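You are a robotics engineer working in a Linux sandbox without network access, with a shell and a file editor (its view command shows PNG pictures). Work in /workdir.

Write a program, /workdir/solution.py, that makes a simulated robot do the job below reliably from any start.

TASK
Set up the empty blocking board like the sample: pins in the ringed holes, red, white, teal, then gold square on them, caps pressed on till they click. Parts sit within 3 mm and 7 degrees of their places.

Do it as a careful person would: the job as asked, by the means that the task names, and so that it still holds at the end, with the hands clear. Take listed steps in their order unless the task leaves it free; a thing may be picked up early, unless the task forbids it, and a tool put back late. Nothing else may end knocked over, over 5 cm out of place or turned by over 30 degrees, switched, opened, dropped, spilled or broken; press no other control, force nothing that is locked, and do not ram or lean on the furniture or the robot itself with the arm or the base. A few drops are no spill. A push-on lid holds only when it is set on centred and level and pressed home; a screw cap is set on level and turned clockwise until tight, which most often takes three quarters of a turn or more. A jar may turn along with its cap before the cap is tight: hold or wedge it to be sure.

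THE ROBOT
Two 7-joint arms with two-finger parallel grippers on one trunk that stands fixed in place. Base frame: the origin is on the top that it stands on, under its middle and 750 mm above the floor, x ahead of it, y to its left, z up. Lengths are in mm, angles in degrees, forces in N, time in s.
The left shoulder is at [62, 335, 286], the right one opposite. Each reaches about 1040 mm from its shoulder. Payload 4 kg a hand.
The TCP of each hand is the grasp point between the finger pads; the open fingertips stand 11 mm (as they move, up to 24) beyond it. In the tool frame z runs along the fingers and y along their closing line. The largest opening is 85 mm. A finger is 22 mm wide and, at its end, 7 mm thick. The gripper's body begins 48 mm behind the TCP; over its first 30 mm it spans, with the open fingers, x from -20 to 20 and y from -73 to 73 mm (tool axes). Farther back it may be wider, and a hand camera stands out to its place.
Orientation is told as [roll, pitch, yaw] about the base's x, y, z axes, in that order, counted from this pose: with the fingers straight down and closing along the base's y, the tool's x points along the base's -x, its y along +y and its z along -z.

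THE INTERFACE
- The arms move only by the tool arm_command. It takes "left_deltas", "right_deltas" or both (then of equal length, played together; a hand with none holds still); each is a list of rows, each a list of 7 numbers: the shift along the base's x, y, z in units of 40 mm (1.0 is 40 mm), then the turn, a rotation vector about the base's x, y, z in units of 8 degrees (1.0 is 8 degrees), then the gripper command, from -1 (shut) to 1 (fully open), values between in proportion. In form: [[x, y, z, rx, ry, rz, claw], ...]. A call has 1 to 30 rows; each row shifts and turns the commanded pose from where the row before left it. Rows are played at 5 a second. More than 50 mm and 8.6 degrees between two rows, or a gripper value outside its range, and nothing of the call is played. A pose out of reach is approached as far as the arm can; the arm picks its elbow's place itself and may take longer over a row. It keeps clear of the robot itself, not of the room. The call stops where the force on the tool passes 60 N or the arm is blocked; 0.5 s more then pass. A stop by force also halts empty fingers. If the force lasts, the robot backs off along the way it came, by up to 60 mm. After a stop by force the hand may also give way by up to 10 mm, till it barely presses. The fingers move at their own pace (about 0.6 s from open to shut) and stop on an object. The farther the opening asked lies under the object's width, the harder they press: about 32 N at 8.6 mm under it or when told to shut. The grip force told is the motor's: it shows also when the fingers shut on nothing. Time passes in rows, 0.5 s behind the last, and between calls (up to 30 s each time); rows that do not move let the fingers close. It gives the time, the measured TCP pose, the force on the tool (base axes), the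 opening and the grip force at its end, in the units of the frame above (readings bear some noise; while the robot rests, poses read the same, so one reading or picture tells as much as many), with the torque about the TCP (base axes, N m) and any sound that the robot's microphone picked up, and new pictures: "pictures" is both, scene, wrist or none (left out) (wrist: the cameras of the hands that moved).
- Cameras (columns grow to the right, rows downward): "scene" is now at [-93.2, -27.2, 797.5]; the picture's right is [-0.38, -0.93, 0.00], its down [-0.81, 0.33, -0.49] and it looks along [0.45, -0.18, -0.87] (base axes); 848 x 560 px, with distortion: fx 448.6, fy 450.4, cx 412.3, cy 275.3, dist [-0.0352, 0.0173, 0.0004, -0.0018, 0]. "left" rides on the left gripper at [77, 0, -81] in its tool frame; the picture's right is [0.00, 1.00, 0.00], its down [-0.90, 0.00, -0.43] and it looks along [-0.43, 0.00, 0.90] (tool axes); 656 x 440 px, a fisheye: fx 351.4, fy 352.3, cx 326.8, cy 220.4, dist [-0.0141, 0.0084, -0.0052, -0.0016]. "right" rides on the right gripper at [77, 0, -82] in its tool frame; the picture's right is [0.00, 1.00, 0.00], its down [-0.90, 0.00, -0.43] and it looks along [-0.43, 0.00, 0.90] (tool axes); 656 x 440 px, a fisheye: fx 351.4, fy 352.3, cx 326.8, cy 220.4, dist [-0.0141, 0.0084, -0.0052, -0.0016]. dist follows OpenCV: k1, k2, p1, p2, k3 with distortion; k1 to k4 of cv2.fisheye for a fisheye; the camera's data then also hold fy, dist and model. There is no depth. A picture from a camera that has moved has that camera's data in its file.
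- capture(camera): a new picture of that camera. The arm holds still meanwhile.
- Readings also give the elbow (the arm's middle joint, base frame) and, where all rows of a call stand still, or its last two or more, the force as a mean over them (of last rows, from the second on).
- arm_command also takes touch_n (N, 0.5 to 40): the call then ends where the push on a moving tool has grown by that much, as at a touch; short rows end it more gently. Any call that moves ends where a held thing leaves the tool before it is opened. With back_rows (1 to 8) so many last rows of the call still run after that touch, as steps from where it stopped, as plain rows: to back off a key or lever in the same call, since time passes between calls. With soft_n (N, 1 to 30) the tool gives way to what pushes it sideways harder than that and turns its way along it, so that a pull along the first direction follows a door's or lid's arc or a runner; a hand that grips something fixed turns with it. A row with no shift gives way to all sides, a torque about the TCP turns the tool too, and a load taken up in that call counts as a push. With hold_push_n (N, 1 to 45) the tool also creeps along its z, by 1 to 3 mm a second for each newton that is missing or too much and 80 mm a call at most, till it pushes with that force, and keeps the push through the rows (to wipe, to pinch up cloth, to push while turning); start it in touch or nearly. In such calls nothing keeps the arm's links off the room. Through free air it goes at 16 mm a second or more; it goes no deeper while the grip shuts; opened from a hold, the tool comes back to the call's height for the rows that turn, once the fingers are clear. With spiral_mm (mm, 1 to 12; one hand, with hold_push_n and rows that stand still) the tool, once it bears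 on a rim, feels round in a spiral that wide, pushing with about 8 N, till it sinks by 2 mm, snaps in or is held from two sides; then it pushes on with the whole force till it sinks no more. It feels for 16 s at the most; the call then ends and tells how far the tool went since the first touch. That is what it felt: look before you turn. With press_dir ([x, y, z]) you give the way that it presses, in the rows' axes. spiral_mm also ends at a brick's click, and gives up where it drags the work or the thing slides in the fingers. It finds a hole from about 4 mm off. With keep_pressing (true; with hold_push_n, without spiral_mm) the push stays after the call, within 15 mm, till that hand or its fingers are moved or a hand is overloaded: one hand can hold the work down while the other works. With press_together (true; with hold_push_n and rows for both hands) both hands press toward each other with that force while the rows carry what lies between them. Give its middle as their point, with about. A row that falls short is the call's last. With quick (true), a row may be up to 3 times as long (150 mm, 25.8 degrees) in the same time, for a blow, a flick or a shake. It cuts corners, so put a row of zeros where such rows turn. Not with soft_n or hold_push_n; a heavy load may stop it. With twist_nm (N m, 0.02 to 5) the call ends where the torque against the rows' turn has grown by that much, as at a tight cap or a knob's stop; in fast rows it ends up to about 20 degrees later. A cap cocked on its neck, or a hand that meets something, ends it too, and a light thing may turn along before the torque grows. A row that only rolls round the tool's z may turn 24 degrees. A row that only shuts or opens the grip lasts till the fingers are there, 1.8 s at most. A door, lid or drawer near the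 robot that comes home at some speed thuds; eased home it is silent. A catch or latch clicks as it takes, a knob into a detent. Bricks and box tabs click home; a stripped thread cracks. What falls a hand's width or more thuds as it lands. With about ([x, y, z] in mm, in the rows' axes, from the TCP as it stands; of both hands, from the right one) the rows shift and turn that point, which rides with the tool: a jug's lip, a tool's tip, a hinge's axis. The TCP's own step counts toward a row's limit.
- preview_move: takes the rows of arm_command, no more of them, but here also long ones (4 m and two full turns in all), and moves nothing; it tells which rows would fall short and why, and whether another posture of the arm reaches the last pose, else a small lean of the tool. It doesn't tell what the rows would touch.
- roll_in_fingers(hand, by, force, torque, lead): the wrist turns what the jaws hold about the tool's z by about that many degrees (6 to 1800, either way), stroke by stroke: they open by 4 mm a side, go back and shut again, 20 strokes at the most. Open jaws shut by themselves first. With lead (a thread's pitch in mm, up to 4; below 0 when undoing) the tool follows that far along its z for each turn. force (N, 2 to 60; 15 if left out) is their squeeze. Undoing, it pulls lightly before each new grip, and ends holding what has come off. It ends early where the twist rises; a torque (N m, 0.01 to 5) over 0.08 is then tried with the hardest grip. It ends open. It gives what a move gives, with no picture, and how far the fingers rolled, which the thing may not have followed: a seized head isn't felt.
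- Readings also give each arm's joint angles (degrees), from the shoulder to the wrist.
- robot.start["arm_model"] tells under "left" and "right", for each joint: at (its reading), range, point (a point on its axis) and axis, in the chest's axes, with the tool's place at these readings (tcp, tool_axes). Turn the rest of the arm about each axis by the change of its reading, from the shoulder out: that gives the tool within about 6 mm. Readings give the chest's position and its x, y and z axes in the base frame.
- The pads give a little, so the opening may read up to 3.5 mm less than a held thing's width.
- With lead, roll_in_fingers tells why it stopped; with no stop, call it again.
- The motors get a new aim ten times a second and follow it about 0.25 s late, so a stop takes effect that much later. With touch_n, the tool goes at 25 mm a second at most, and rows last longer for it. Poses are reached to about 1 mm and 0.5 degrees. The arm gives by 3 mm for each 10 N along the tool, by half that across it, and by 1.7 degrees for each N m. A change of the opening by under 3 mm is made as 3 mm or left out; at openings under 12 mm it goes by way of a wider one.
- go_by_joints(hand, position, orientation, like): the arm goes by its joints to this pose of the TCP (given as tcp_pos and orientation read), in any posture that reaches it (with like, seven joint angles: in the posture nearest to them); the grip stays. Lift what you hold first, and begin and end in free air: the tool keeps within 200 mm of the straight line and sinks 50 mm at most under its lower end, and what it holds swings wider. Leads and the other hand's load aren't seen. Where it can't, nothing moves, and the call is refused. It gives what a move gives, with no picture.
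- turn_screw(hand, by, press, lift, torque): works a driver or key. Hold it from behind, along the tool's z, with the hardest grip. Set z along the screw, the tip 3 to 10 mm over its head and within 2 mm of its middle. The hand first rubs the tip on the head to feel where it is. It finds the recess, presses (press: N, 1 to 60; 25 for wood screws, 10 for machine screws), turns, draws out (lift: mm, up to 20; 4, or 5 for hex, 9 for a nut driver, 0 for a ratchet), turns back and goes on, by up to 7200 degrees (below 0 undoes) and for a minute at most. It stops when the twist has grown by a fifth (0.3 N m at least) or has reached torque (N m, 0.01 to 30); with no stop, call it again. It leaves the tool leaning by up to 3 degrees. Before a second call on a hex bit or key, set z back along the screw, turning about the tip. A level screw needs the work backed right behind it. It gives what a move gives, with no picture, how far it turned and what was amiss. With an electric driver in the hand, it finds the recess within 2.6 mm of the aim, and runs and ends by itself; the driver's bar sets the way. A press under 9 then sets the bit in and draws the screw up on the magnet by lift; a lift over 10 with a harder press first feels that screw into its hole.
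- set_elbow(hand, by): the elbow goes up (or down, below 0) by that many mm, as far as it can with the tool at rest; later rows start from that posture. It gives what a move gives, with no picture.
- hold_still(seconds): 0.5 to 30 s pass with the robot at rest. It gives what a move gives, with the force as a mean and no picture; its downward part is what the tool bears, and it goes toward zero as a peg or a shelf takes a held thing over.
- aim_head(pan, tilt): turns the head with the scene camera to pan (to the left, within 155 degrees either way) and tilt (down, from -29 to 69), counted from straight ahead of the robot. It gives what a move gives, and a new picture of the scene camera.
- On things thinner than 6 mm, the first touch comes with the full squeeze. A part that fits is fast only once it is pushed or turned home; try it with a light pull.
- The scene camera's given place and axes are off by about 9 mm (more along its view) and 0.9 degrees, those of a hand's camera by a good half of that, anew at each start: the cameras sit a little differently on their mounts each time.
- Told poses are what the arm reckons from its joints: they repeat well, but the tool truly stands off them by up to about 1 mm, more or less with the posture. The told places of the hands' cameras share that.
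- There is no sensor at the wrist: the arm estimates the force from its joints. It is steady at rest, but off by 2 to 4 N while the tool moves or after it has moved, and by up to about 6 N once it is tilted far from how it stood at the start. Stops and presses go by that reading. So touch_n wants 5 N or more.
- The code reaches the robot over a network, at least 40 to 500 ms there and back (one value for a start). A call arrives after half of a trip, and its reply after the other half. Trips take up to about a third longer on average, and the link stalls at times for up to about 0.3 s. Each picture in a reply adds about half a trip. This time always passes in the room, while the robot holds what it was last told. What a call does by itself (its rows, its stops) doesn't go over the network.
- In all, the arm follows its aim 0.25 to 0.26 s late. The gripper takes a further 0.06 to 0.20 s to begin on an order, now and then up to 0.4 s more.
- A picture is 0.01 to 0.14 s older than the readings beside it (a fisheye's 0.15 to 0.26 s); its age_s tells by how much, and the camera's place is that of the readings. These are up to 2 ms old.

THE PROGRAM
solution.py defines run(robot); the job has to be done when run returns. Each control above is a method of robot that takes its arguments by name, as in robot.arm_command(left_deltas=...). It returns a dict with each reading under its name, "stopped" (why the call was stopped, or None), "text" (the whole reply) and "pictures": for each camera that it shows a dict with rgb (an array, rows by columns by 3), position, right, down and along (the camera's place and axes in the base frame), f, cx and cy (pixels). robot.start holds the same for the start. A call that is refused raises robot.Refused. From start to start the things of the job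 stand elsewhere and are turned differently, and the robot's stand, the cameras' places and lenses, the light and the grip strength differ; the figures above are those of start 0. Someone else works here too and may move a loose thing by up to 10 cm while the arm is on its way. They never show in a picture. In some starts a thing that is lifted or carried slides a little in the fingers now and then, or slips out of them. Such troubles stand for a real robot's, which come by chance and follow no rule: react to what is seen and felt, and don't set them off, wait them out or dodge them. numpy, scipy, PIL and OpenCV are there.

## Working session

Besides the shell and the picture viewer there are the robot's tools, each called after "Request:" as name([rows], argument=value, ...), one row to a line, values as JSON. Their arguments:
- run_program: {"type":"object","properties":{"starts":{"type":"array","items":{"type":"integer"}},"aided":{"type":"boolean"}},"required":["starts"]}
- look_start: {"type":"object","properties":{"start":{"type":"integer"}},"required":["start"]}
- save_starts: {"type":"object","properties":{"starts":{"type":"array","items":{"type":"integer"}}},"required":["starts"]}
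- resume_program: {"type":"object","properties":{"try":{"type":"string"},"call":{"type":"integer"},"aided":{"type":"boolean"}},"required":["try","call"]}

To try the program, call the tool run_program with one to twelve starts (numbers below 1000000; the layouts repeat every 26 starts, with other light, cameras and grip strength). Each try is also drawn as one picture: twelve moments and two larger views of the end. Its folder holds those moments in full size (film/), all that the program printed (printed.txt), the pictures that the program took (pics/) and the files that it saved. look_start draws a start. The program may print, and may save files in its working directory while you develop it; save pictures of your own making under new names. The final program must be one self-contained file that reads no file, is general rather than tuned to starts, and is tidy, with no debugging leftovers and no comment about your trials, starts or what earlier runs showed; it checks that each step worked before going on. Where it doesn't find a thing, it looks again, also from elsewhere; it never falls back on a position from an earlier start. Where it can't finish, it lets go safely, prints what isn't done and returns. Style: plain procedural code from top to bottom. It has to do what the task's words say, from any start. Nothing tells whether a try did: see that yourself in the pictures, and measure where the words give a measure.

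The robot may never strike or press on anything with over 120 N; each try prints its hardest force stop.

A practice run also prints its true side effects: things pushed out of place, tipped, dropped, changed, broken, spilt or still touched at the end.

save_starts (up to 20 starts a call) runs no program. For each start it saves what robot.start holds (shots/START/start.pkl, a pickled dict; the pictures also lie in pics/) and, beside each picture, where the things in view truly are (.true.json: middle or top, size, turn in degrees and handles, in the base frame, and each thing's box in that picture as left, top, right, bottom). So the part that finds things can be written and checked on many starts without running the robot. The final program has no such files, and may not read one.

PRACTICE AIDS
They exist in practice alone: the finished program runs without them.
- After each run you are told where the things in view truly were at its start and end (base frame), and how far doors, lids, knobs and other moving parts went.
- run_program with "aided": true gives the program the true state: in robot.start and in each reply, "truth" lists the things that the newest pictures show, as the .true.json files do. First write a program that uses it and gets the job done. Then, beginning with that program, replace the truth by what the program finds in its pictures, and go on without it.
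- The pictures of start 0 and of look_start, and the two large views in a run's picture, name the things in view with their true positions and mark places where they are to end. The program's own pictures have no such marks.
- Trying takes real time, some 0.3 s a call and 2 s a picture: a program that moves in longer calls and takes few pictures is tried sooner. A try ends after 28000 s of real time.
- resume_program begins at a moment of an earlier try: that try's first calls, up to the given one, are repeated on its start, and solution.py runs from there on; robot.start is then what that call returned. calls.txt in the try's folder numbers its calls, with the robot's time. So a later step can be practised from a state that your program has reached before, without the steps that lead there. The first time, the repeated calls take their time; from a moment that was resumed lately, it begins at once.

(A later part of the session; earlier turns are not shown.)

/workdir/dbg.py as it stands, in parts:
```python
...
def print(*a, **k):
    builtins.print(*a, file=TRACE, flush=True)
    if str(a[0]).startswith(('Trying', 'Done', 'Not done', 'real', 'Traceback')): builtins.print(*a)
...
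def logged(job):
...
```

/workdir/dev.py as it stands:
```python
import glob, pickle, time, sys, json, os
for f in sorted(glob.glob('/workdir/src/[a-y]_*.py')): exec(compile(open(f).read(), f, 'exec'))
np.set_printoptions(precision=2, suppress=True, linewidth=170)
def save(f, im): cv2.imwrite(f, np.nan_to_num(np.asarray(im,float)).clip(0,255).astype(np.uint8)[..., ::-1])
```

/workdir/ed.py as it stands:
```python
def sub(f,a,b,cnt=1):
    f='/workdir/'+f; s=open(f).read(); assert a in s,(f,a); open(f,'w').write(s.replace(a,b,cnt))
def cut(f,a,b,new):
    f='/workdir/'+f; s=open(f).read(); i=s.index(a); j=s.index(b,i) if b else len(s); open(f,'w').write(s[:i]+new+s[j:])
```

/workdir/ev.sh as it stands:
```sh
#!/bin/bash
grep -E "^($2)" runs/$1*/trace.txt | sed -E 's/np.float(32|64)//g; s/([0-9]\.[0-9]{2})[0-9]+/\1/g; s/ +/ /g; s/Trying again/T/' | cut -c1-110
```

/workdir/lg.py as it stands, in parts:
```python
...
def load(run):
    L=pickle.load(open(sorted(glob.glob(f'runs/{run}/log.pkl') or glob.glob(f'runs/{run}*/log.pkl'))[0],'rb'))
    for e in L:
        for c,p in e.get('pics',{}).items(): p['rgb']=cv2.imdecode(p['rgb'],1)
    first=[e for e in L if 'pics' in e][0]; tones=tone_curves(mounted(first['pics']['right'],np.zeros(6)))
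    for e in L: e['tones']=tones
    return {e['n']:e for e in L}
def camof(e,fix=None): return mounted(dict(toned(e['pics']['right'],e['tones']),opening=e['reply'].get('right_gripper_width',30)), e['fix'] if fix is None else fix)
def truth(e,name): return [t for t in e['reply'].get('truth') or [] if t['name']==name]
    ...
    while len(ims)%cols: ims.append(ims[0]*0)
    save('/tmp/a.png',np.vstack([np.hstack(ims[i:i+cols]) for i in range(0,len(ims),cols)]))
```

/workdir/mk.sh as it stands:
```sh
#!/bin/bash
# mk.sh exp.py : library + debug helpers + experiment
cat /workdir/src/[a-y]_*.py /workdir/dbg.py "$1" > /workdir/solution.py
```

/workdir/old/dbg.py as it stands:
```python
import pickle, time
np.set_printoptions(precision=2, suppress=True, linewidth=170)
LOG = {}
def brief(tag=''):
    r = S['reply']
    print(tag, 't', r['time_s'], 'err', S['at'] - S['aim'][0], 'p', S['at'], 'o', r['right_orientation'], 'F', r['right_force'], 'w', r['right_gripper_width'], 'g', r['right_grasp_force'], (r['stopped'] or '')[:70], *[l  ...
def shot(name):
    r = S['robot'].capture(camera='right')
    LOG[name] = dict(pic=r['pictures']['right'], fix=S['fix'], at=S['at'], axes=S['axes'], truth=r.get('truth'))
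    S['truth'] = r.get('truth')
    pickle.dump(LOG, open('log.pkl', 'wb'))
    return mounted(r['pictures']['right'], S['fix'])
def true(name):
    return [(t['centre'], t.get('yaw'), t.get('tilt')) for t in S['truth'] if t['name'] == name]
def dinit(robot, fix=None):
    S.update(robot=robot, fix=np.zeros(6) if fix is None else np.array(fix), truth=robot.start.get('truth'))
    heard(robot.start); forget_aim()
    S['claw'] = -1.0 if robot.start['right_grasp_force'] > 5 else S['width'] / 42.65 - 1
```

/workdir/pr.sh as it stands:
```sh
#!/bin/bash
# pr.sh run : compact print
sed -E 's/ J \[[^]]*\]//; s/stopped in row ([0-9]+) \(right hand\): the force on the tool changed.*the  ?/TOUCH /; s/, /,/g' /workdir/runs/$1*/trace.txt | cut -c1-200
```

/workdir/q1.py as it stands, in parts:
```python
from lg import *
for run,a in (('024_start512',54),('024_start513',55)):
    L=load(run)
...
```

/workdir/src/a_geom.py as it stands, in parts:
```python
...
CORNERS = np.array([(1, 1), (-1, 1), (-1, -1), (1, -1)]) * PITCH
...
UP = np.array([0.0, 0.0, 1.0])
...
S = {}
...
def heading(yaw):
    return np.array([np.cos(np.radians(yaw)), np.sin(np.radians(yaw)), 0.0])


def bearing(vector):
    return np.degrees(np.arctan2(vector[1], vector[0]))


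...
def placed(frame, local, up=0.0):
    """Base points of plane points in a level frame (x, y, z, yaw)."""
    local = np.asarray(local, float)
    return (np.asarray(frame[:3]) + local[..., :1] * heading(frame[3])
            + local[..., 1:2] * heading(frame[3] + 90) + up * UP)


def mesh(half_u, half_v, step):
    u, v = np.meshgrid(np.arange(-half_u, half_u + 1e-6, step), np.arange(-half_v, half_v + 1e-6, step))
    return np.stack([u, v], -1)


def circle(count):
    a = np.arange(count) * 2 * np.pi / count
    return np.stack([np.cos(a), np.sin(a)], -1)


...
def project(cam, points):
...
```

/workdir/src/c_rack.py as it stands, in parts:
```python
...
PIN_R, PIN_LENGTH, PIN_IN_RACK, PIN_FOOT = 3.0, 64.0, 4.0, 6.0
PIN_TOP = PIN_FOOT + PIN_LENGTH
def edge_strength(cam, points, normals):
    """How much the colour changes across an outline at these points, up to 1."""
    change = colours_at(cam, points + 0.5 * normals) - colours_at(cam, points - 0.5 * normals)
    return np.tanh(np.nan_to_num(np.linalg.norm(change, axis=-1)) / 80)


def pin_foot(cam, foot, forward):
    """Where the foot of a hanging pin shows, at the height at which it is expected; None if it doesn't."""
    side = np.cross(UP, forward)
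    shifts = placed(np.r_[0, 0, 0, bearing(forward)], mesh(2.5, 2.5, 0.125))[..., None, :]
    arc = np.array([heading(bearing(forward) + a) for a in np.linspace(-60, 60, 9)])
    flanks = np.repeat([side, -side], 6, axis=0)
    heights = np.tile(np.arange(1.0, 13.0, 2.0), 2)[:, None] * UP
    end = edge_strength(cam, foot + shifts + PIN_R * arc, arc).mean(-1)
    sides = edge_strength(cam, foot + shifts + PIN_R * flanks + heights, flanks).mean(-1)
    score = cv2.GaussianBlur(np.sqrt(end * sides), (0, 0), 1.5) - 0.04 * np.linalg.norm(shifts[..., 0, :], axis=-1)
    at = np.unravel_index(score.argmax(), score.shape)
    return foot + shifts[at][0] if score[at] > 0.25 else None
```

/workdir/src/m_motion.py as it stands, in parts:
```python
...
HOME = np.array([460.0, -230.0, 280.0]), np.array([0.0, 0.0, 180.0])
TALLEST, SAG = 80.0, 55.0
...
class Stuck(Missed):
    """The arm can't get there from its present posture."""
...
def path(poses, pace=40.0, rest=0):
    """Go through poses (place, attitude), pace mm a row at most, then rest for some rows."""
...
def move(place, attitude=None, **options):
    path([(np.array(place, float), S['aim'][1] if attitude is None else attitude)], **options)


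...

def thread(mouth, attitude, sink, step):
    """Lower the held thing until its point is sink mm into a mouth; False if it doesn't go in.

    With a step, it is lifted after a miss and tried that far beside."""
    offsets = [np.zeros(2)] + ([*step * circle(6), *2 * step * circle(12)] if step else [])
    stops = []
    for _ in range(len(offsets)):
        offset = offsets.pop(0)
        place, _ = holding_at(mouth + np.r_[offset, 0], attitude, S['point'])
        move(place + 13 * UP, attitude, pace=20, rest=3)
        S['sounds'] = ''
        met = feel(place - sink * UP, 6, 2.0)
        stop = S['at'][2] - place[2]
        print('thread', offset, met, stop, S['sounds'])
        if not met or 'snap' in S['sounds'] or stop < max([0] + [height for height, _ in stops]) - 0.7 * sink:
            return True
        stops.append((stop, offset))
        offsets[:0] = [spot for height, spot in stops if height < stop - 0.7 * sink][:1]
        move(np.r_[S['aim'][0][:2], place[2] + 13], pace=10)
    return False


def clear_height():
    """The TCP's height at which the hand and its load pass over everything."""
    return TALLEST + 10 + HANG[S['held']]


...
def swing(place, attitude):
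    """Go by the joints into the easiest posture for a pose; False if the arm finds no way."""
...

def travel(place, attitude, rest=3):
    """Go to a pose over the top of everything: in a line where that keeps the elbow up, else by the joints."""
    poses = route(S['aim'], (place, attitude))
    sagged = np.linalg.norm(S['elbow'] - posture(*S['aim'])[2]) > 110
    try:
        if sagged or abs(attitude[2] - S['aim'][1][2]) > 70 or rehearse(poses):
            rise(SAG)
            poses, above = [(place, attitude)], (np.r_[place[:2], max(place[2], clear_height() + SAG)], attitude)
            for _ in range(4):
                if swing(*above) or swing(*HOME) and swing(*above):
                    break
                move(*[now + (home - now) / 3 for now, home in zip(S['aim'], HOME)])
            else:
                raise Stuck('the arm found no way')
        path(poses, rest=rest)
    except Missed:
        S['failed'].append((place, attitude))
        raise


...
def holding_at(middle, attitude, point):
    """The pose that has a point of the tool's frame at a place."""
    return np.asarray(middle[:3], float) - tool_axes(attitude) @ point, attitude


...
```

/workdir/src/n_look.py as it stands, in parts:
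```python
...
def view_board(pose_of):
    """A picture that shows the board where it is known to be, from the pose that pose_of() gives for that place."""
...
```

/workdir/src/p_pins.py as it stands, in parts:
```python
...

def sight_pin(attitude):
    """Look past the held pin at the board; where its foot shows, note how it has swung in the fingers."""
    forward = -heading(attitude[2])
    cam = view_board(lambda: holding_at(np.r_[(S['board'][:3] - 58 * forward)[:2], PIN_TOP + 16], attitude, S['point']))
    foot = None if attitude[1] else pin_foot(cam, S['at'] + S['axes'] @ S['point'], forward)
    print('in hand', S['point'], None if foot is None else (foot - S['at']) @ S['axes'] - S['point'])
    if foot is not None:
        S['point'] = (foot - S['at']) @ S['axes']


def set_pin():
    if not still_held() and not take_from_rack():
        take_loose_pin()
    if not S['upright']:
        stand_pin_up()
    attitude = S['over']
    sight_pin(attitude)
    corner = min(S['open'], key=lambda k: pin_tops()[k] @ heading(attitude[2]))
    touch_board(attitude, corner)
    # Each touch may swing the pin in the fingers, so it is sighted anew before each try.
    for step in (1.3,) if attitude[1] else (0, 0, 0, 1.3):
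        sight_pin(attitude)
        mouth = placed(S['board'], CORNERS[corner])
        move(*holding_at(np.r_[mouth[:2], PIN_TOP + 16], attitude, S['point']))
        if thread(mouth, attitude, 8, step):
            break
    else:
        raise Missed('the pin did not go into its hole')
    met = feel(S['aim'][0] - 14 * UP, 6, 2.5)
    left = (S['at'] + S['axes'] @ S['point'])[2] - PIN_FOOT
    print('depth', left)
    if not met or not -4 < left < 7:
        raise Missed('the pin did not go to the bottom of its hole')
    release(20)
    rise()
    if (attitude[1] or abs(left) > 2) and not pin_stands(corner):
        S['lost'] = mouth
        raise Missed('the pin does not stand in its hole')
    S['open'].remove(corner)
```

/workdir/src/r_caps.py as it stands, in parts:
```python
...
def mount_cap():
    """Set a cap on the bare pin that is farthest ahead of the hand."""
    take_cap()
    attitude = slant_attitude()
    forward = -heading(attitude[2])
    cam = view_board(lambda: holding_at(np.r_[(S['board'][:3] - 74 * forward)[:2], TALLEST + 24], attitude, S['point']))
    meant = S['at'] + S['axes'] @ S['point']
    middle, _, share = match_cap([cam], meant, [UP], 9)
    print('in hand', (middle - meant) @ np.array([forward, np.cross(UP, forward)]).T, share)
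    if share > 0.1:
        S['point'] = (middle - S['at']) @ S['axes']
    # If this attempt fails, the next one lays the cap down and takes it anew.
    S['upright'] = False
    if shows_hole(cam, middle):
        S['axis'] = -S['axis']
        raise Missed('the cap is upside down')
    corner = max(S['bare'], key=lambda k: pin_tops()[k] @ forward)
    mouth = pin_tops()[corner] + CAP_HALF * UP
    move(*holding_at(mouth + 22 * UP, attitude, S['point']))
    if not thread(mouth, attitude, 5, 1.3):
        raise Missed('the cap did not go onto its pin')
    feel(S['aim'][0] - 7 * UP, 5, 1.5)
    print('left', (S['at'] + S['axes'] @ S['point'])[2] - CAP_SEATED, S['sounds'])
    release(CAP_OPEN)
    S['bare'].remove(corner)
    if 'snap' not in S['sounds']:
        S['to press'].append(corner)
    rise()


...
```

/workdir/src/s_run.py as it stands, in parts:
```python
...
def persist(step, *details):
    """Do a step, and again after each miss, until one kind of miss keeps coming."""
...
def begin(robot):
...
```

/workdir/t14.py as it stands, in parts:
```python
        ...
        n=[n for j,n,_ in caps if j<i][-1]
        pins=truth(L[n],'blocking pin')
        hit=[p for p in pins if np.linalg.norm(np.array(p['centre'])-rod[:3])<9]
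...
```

```bash
cd /workdir && cat > /tmp/t.py <<'E'
from lg import *
import re
ims=[]
for run in ['026_start513','024_start513','024_start516','024_start511','024_start519','024_start230','024_start517','024_start512']:
    L=load(run)
    ns=[n for n,e in L.items() if 'pics' in e and e['state']['held']=='pin' and 'view_board' in e['who'] and abs(e['axes'][2,2])<0.8]
    for n in ns[:4 if run[:3]=='026' else 1]:
        e=L[n]; cam=camof(e); foot=e['at']+e['axes']@e['state']['point']
        t=[p for p in truth(e,'blocking pin') if p['centre'][2]>80]
        print(run,n,foot+32*UP,[(p['centre'],p['tilt'],p['yaw']) for p in t])
        im=cv2.resize(cam['rgb'][220:360,270:386],None,fx=3,fy=3,interpolation=cv2.INTER_CUBIC)
        for h in (0,64):
            for q in project(cam,placed([*foot,0],3*circle(8),h)): cv2.circle(im,tuple(int(v) for v in (q-[270,220]+.5)*3),1,(0,255,0) if h else (255,0,0),-1)
        cv2.putText(im,run[-3:]+':'+str(n),(2,12),0,0.45,(255,0,0),1); ims.append(im)
while len(ims)%4: ims.append(ims[0]*0)
save('/tmp/a.png',np.vstack([np.hstack(ims[i:i+4]) for i in range(0,len(ims),4)]))
E
python3 /tmp/t.py; ./pr.sh 026_start513 | grep -E "^thread|Trying|depth|in hand|^top" | tail -48 | cut -c1-60 | tr '\n' '|'
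```

```text
026_start513 237 [ 417.73 -194.8   118.06] [([418.0, -195.0, 118.0], 1, 100.0)]
026_start513 244 [ 417.87 -195.43  118.37] [([418.0, -195.0, 119.0], 2, 100.0)]
026_start513 325 [ 418.04 -195.24  118.67] [([416.0, -191.0, 120.0], 15, 101.0)]
026_start513 332 [ 417.45 -195.58  118.5 ] [([416.0, -190.0, 118.0], 20, 101.0)]
024_start513 270 [ 417.74 -195.1   117.96] [([418.0, -196.0, 117.0], 1, 124.0)]
024_start516 310 [ 369.31 -184.41  118.32] [([369.0, -184.0, 119.0], 2, -167.0)]
024_start511 211 [ 334.86 -128.1   118.59] [([335.0, -128.0, 119.0], 1, 140.0)]
024_start519 332 [ 335.63 -117.75  117.77] [([336.0, -118.0, 117.0], 0, -153.0)]
024_start230 155 [ 370.59 -184.92  117.68] [([370.0, -185.0, 118.0], 1, -29.0)]
024_start517 111 [ 391.06 -180.59  118.34] [([391.0, -182.0, 119.0], 1, 36.0)]
024_start512 233 [ 406.05 -182.31  117.94] [([406.0, -183.0, 118.0], 1, 81.0)]
depth 0.020359286617662065|in hand [-0.18  0.   66.2 ] [-0.38 -0.5  -0.  ]|in hand [-0.55 -0.5  66.12] [-1.   -0.25 -0.  ]|thread [0. 0.] False -7.760586280541702 |depth -0.11695932889425364|Trying again: the pin is not in the hand.|Trying again: the pin is not in the hand.|in hand [-32.35   0.    56.81] None|in hand [-32.72   0.    57.17] None|thread [0. 0.] True -0.10334691561695308 |thread [1.3 0. ] True 0.09665308438304976 |thread [0.65 1.13] True 0.09665308438304976 |thread [-0.65  1.13] True 0.19665308438304407 |thread [-1.3  0. ] True -0.0033469156169587677 |thread [-0.65 -1.13] True 0.19665308438304407 |thread [ 0.65 -1.13] True -0.10334691561695308 |thread [2.6 0. ] True 0.19665308438304407 |thread [2.25 1.3 ] True -0.10334691561695308 |thread [1.3  2.25] True -0.3033469156169559 |thread [0.  2.6] True -0.3033469156169559 |thread [-1.3   2.25] True -0.3033469156169559 |thread [-2.25  1.3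 ] True -0.6033469156169531 |thread [-2.6  0. ] True -0.6033469156169531 |thread [-2.25 -1.3 ] True -0.9033469156169502 |thread [-1.3  -2.25] True -0.9033469156169502 |thread [-0.  -2.6] True -1.0033469156169588 |thread [ 1.3  -2.25] True -1.303346915616956 |thread [ 2.25 -1.3 ] True -1.9033469156169502 |Trying again: the pin did not go into its hole.|in hand [-32.72   0.    57.17] None|in hand [-30.57   0.01  55.03] None|thread [0. 0.] True -0.3543136686451618 |thread [1.3 0. ] True -2.2543136686451675 |thread [0.65 1.13] True -4.654313668645159 |thread [-0.65  1.13] True -5.854313668645162 |depth 8.069511573933184|Trying again: the pin did not go to the bottom of its hole.|in hand [-30.57   0.01  55.03] None|Trying again: the pin did not touch the board.|in hand [-30.57   0.01  55.03] None|Trying again: the pin did not touch the board.|in hand [-30.57   0.01  55.03] None|Trying again: the pin did not touch the board.|in hand [-30.57   0.01  55.03] None|Trying again: the pin did not touch the board.|in hand [-30.57   0.01  55.03] None|Trying again: the pin did not touch the board.|in hand [-30.57   0.01  55.03] None|
```

View /tmp/a.png

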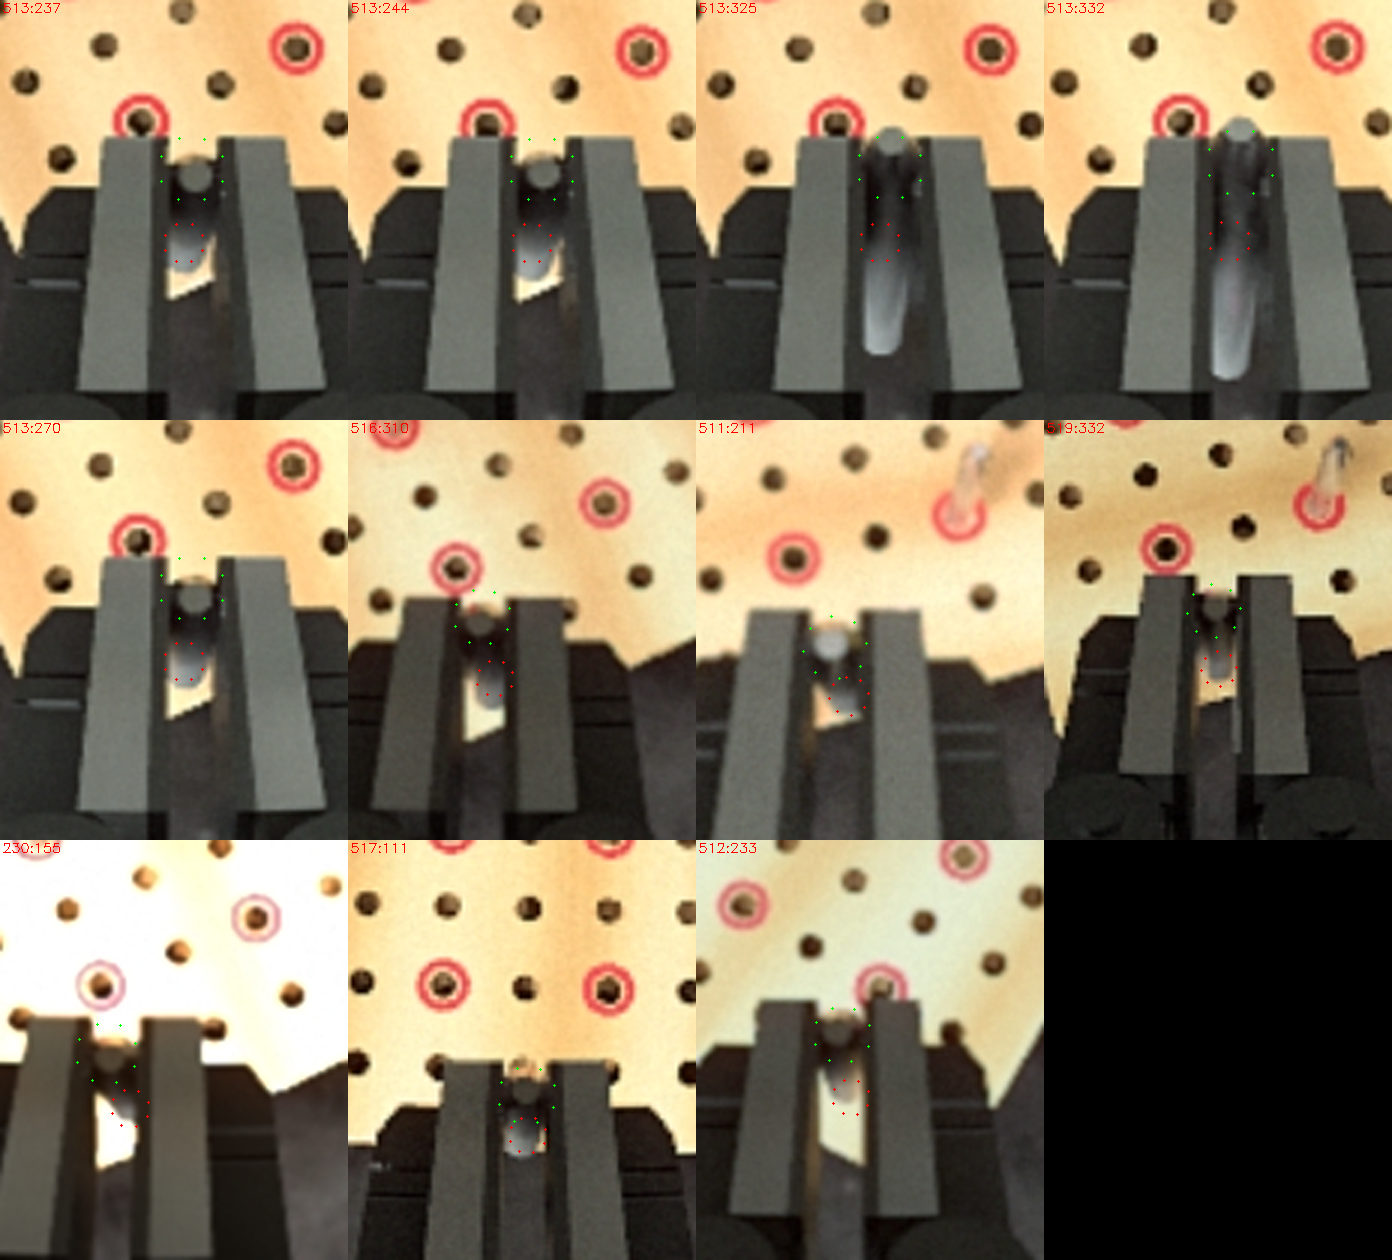

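```bash
cd /workdir && ./pr.sh 026_start513 | tail -32 | cut -c1-170; grep -n "^end" -B1 runs/026_start513/trace.txt | tail -2 | cut -c1-50
```

```text
  #427 job/put_back/travel t 798.8 [459.9,-230.1,279.6] [0.1,0.1,-180.0] F [-1.5,0.5,-1.3] w 6.0 27.2   
refused [ 492.82 -118.25  213.  ] [ -0.12 -44.96 352.35] it found no way there; nothing moved
  #428 put_back/travel/swing t 800.2 [459.9,-230.1,279.6] [0.1,0.1,-180.0] F [-1.5,0.5,-1.2] w 6.0 27.2   
refused [ 492.82 -118.25  213.  ] [ -0.12 -44.96 352.35] it found no way there; nothing moved
  #429 job/put_back/travel t 801.6 [459.9,-230.1,279.6] [0.1,0.1,-180.0] F [-1.6,0.5,-1.2] w 6.0 27.2   
refused [ 492.82 -118.25  213.  ] [ -0.12 -44.96 352.35] it found no way there; nothing moved
  #430 put_back/travel/swing t 803.0 [459.9,-230.1,279.6] [0.1,0.1,-180.0] F [-1.6,0.6,-1.3] w 6.0 27.2   
refused [ 492.82 -118.25  213.  ] [ -0.12 -44.96 352.35] it found no way there; nothing moved
  #431 job/put_back/travel t 804.5 [459.9,-230.1,279.6] [0.1,0.1,-180.0] F [-1.6,0.5,-1.2] w 6.0 27.4   
  #432 put_back/get_clear/swing t 805.6 [459.9,-230.1,279.6] [0.1,0.1,-180.0] F [-1.6,0.6,-1.2] w 6.0 27.6   
  #434 sight_pin/view_board/travel t 809.9 [411.1,-178.8,146.7] [0.0,44.8,113.0] F [0.0,-0.7,2.2] w 6.0 27.8   
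  #435 capture sight_pin/view_board/look
in hand [-30.57   0.01  55.03] None
  #436 job/set_pin/touch_board t 812.1 [393.3,-236.4,105.1] [0.0,44.8,113.0] F [0.3,-0.2,0.8] w 6.0 27.6   
  #437 touch_board/feel/push t 815.4 [392.7,-235.8,60.6] [0.1,44.8,113.0] F [-0.4,0.1,4.7] w 6.0 27.5   
Traceback Traceback (most recent call last):
  File "solution.py",line 1999,in inner
    job(Logged(robot))
    ~~~^^^^^^^^^^^^^^^
  File "solution.py",line 2009,in job
    for k in range(4): persist(set_pin)
                       ~~~~~~~^^^^^^^^^
  File "solution.py",line 1893,in persist
    return step(*details)
  File "solution.py",line 1459,in set_pin
    touch_board(attitude,corner)
    ~~~~~~~~~~~^^^^^^^^^^^^^^^^^^
  File "solution.py",line 1416,in touch_board
    raise Missed('the pin did not touch the board')
<run_path>.Missed: the pin did not touch the board

real 1727
188-  #219 capture stand_pin_up/measure_held_pin/l
189:end 0.7249381 28.5 -0.5 [0.16 0.39]
```

```bash
cd /workdir && cat > p1.py <<'E'
from ed import *
cut('src/m_motion.py',"            for _ in range(4):\n                if swing(*above)","        path(poses, rest=rest)",'''            for share in (0.0, 0.3, 0.6):
                via = toward_home(above, share)
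                if swing(*via) or swing(*HOME) and swing(*via):
                    break
                move(*toward_home(S['aim'], 0.35))
            else:
                raise Stuck('the arm found no way')
            poses = [above] * (share > 0) + [(place, attitude)]
''')
sub('src/m_motion.py',"            poses, above = [(place, attitude)], (np.r_[place[:2], max(place[2], clear_height() + SAG)], attitude)","            above = np.r_[place[:2], max(place[2], clear_height() + SAG)], attitude")
sub('src/m_motion.py','def travel(','''def toward_home(pose, share):
    return [now + share * (home - now) for now, home in zip(pose, HOME)]


def travel(''')
cut('src/c_rack.py','def pin_foot(',None,'''def pin_foot(cam, foot, forward):
    """Where the foot of a hanging pin shows, at the height at which it is expected; None if it doesn't."""
    side, ahead = np.cross(UP, forward), (cam['eye'] - foot) @ forward
    shifts = placed(np.r_[0, 0, 0, bearing(forward)], mesh(3.5, 1.25, 0.125))[..., None, :]
    arc = np.array([heading(bearing(ahead * forward) + a) for a in np.linspace(-60, 60, 9)])
    score = edge_strength(cam, foot + shifts + PIN_R * arc, arc).mean(-1)
    if ahead > 0:    # seen from behind, the fingers hide the pin's flanks
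        flanks = np.repeat([side, -side], 6, axis=0)
        heights = np.tile(np.arange(1.0, 13.0, 2.0), 2)[:, None] * UP
        score = np.sqrt(score * edge_strength(cam, foot + shifts + PIN_R * flanks + heights, flanks).mean(-1))
    score = cv2.GaussianBlur(score, (0, 0), 1.5) - 0.04 * np.linalg.norm(shifts[..., 0, :], axis=-1)
    at = np.unravel_index(score.argmax(), score.shape)
    return foot + shifts[at][0] if score[at] > 0.25 else None
''')
cut('src/p_pins.py','def sight_pin(','    print(\'in hand','''def pin_view(attitude):
    """The pose from which the camera sees the board past a held pin, with plain wood behind the pin's foot."""
    back = heading(attitude[2])
    spot = S['board'][:3] + 58 * back
    if attitude[1]:
        spot = max(placed(S['board'], 1.5 * CORNERS), key=lambda cell: cell @ back) + 10 * back
    return holding_at(np.r_[spot[:2], PIN_TOP + 16], attitude, S['point'])


def sight_pin(attitude):
    """Look past the held pin at the board; where its foot shows, note how it has swung in the fingers."""
    cam = view_board(lambda: pin_view(attitude))
    foot = pin_foot(cam, S['at'] + S['axes'] @ S['point'], -heading(attitude[2]))
''')
sub('src/p_pins.py','''    for step in (1.3,) if attitude[1] else (0, 0, 0, 1.3):
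        sight_pin(attitude)
        mouth = placed(S['board'], CORNERS[corner])
        move(*holding_at(np.r_[mouth[:2], PIN_TOP + 16], attitude, S['point']))
        if thread(mouth, attitude, 8, step):''','''    for offset in np.vstack([np.zeros((2, 2)), 1.1 * circle(4)]):
        sight_pin(attitude)
        mouth = placed(S['board'], CORNERS[corner] + offset)
        move(*holding_at(np.r_[mouth[:2], PIN_TOP + 16], attitude, S['point']))
        if thread(mouth, attitude, 8):''')
sub('src/m_motion.py','def thread(mouth, attitude, sink, step):','def thread(mouth, attitude, sink, step=0.0):')
E
python3 p1.py; cat > /tmp/t.py <<'E'
from lg import *
for run in ['026_start513','024_start513','024_start516','024_start511','024_start519','024_start230','024_start517','024_start512','026_start519','026_start230','026_start505']:
    L=load(run)
    for n,e in L.items():
        if not ('pics' in e and e['state']['held']=='pin' and 'view_board' in e['who']): continue
        sl=abs(e['axes'][2,2])<0.8
        if run[:3]=='024' and not sl: continue
        cam=camof(e); foot=e['at']+e['axes']@e['state']['point']; fw=-heading(e['reply'].get('right_orientation',L[n-1]['reply']['right_orientation'])[2])
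        f=pin_foot(cam,foot,fw)
        print(run[2]+run[-3:],n,'S' if sl else 'u',None if f is None else ((f-foot)@np.array([fw,np.cross(UP,fw)]).T).round(1),end=' | ')
    print()
E
python3 /tmp/t.py;  for s in 513 519 230 505; do ./ev.sh 026_start$s 'in hand' | grep -o '\] \[.*' | head -10 | tr '\n' ' '; echo; done
```

```text
6513 54 u [-0.3  0.5] | 6513 61 u [-1.4  0.3] | 6513 81 u [-0.4  0.5] | 6513 88 u [-1.   0.3] | 6513 237 S [-1.5 -0. ] | 6513 244 S [-2.8 -0. ] | 6513 325 S None | 6513 332 S None | 6513 354 S [ 1.3 -0.5] | 6513 371 S [0. 0.] | 6513 387 S [0. 0.] | 6513 403 S [0. 0.] | 6513 419 S [0. 0.] | 6513 435 S [ 0.  -0.1] | 
4513 270 S [-1.1 -0.1] | 
4516 310 S [-2.1  0.7] | 4516 515 S [-1.1  0.7] | 
4511 211 S [-1.6  1.1] | 
4519 332 S [-2.9  0.9] | 
4230 155 S [1.3 0.6] | 
4517 111 S [-0.6  1.1] | 
4512 233 S [2.  0.6] | 4512 488 S [ 1.4 -0. ] | 
6519 54 u [-0.1  0.4] | 6519 61 u [-0.4 -0.6] | 6519 69 u [-0.1 -0.1] | 6519 89 u [-0.1  0.5] | 6519 96 u [-0.1  0.2] | 6519 116 u [-0.   0.7] | 6519 123 u [-0.2  0.1] | 6519 143 u [-0.3  0.5] | 6519 150 u [0. 0.] | 
6230 53 u [-0.1 -0.4] | 6230 60 u [-0.1  0.2] | 6230 80 u [ 0.  -0.2] | 6230 87 u [0. 0.] | 6230 107 u [-0.1 -0. ] | 6230 114 u [-0.4 -0.2] | 6230 134 u [-0.2 -0.4] | 6230 141 u [-0.1 -0. ] | 
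6505 55 u [-0.   0.7] | 6505 62 u [-0.5 -0.4] | 6505 82 u [-0.1  0.4] | 6505 89 u [-0.5  0. ] | 6505 109 u [-0.5  0.2] | 6505 116 u [0.3 0.3] | 6505 136 u [-0.3  0.3] | 6505 143 u [-0.1  0.1] | 
] [-0.25 -0.5 -0. ] ] [-1.38 -0.25 0. ] ] [-0.38 -0.5 -0. ] ] [-1. -0.25 -0. ] 
] [-0.12 -0.38 -0. ] ] [-0.37 0.63 -0. ] ] [-0.13 0.12 -0. ] ] [-0.12 -0.5 0. ] ] [-0.13 -0.25 -0. ] ] [ 0. -0.75 0. ] ] [-0.25 -0.13 0. ] ] [-0.25 -0.5 0. ] ] [0. 0. 0.] 
] [-0.12 0.38 0. ] ] [-0.13 -0.25 0. ] ] [-0. 0.25 -0. ] ] [-0. 0. 0.] ] [-0.12 0. -0. ] ] [-0.37 0.25 -0. ] ] [-0.25 0.37 -0. ] ] [-0.12 0. -0. ] 
] [ 0. -0.75 -0. ] ] [-0.5 0.38 0. ] ] [-0.12 -0.38 0. ] ] [-0.5 -0. 0. ] ] [-0.5 -0.25 0. ] ] [ 0.25 -0.25 -0. ] ] [-0.25 -0.25 0. ] ] [-0.13 -0.12 -0. ] 
```

```bash
cd /workdir && cat > e11.py <<'E'
def job(robot):
    rng = np.random.default_rng(int(abs(robot.start['pictures']['scene']['f']) * 1000) + 1)
    begin(robot); swing(*HOME); persist(calibrate)
    drops = rng.choice(4, 2, replace=False)
    try:
        for k in range(4):
            if k in drops: DROPS['pin', robot.count.get('pin', 0) + 1] = int(rng.integers(2, 13))
            persist(set_pin)
        print('Done')
    except Missed as miss:
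        print('Not done', miss)
run = logged(job)
E
./mk.sh e11.py
```

```text
(no output)
```

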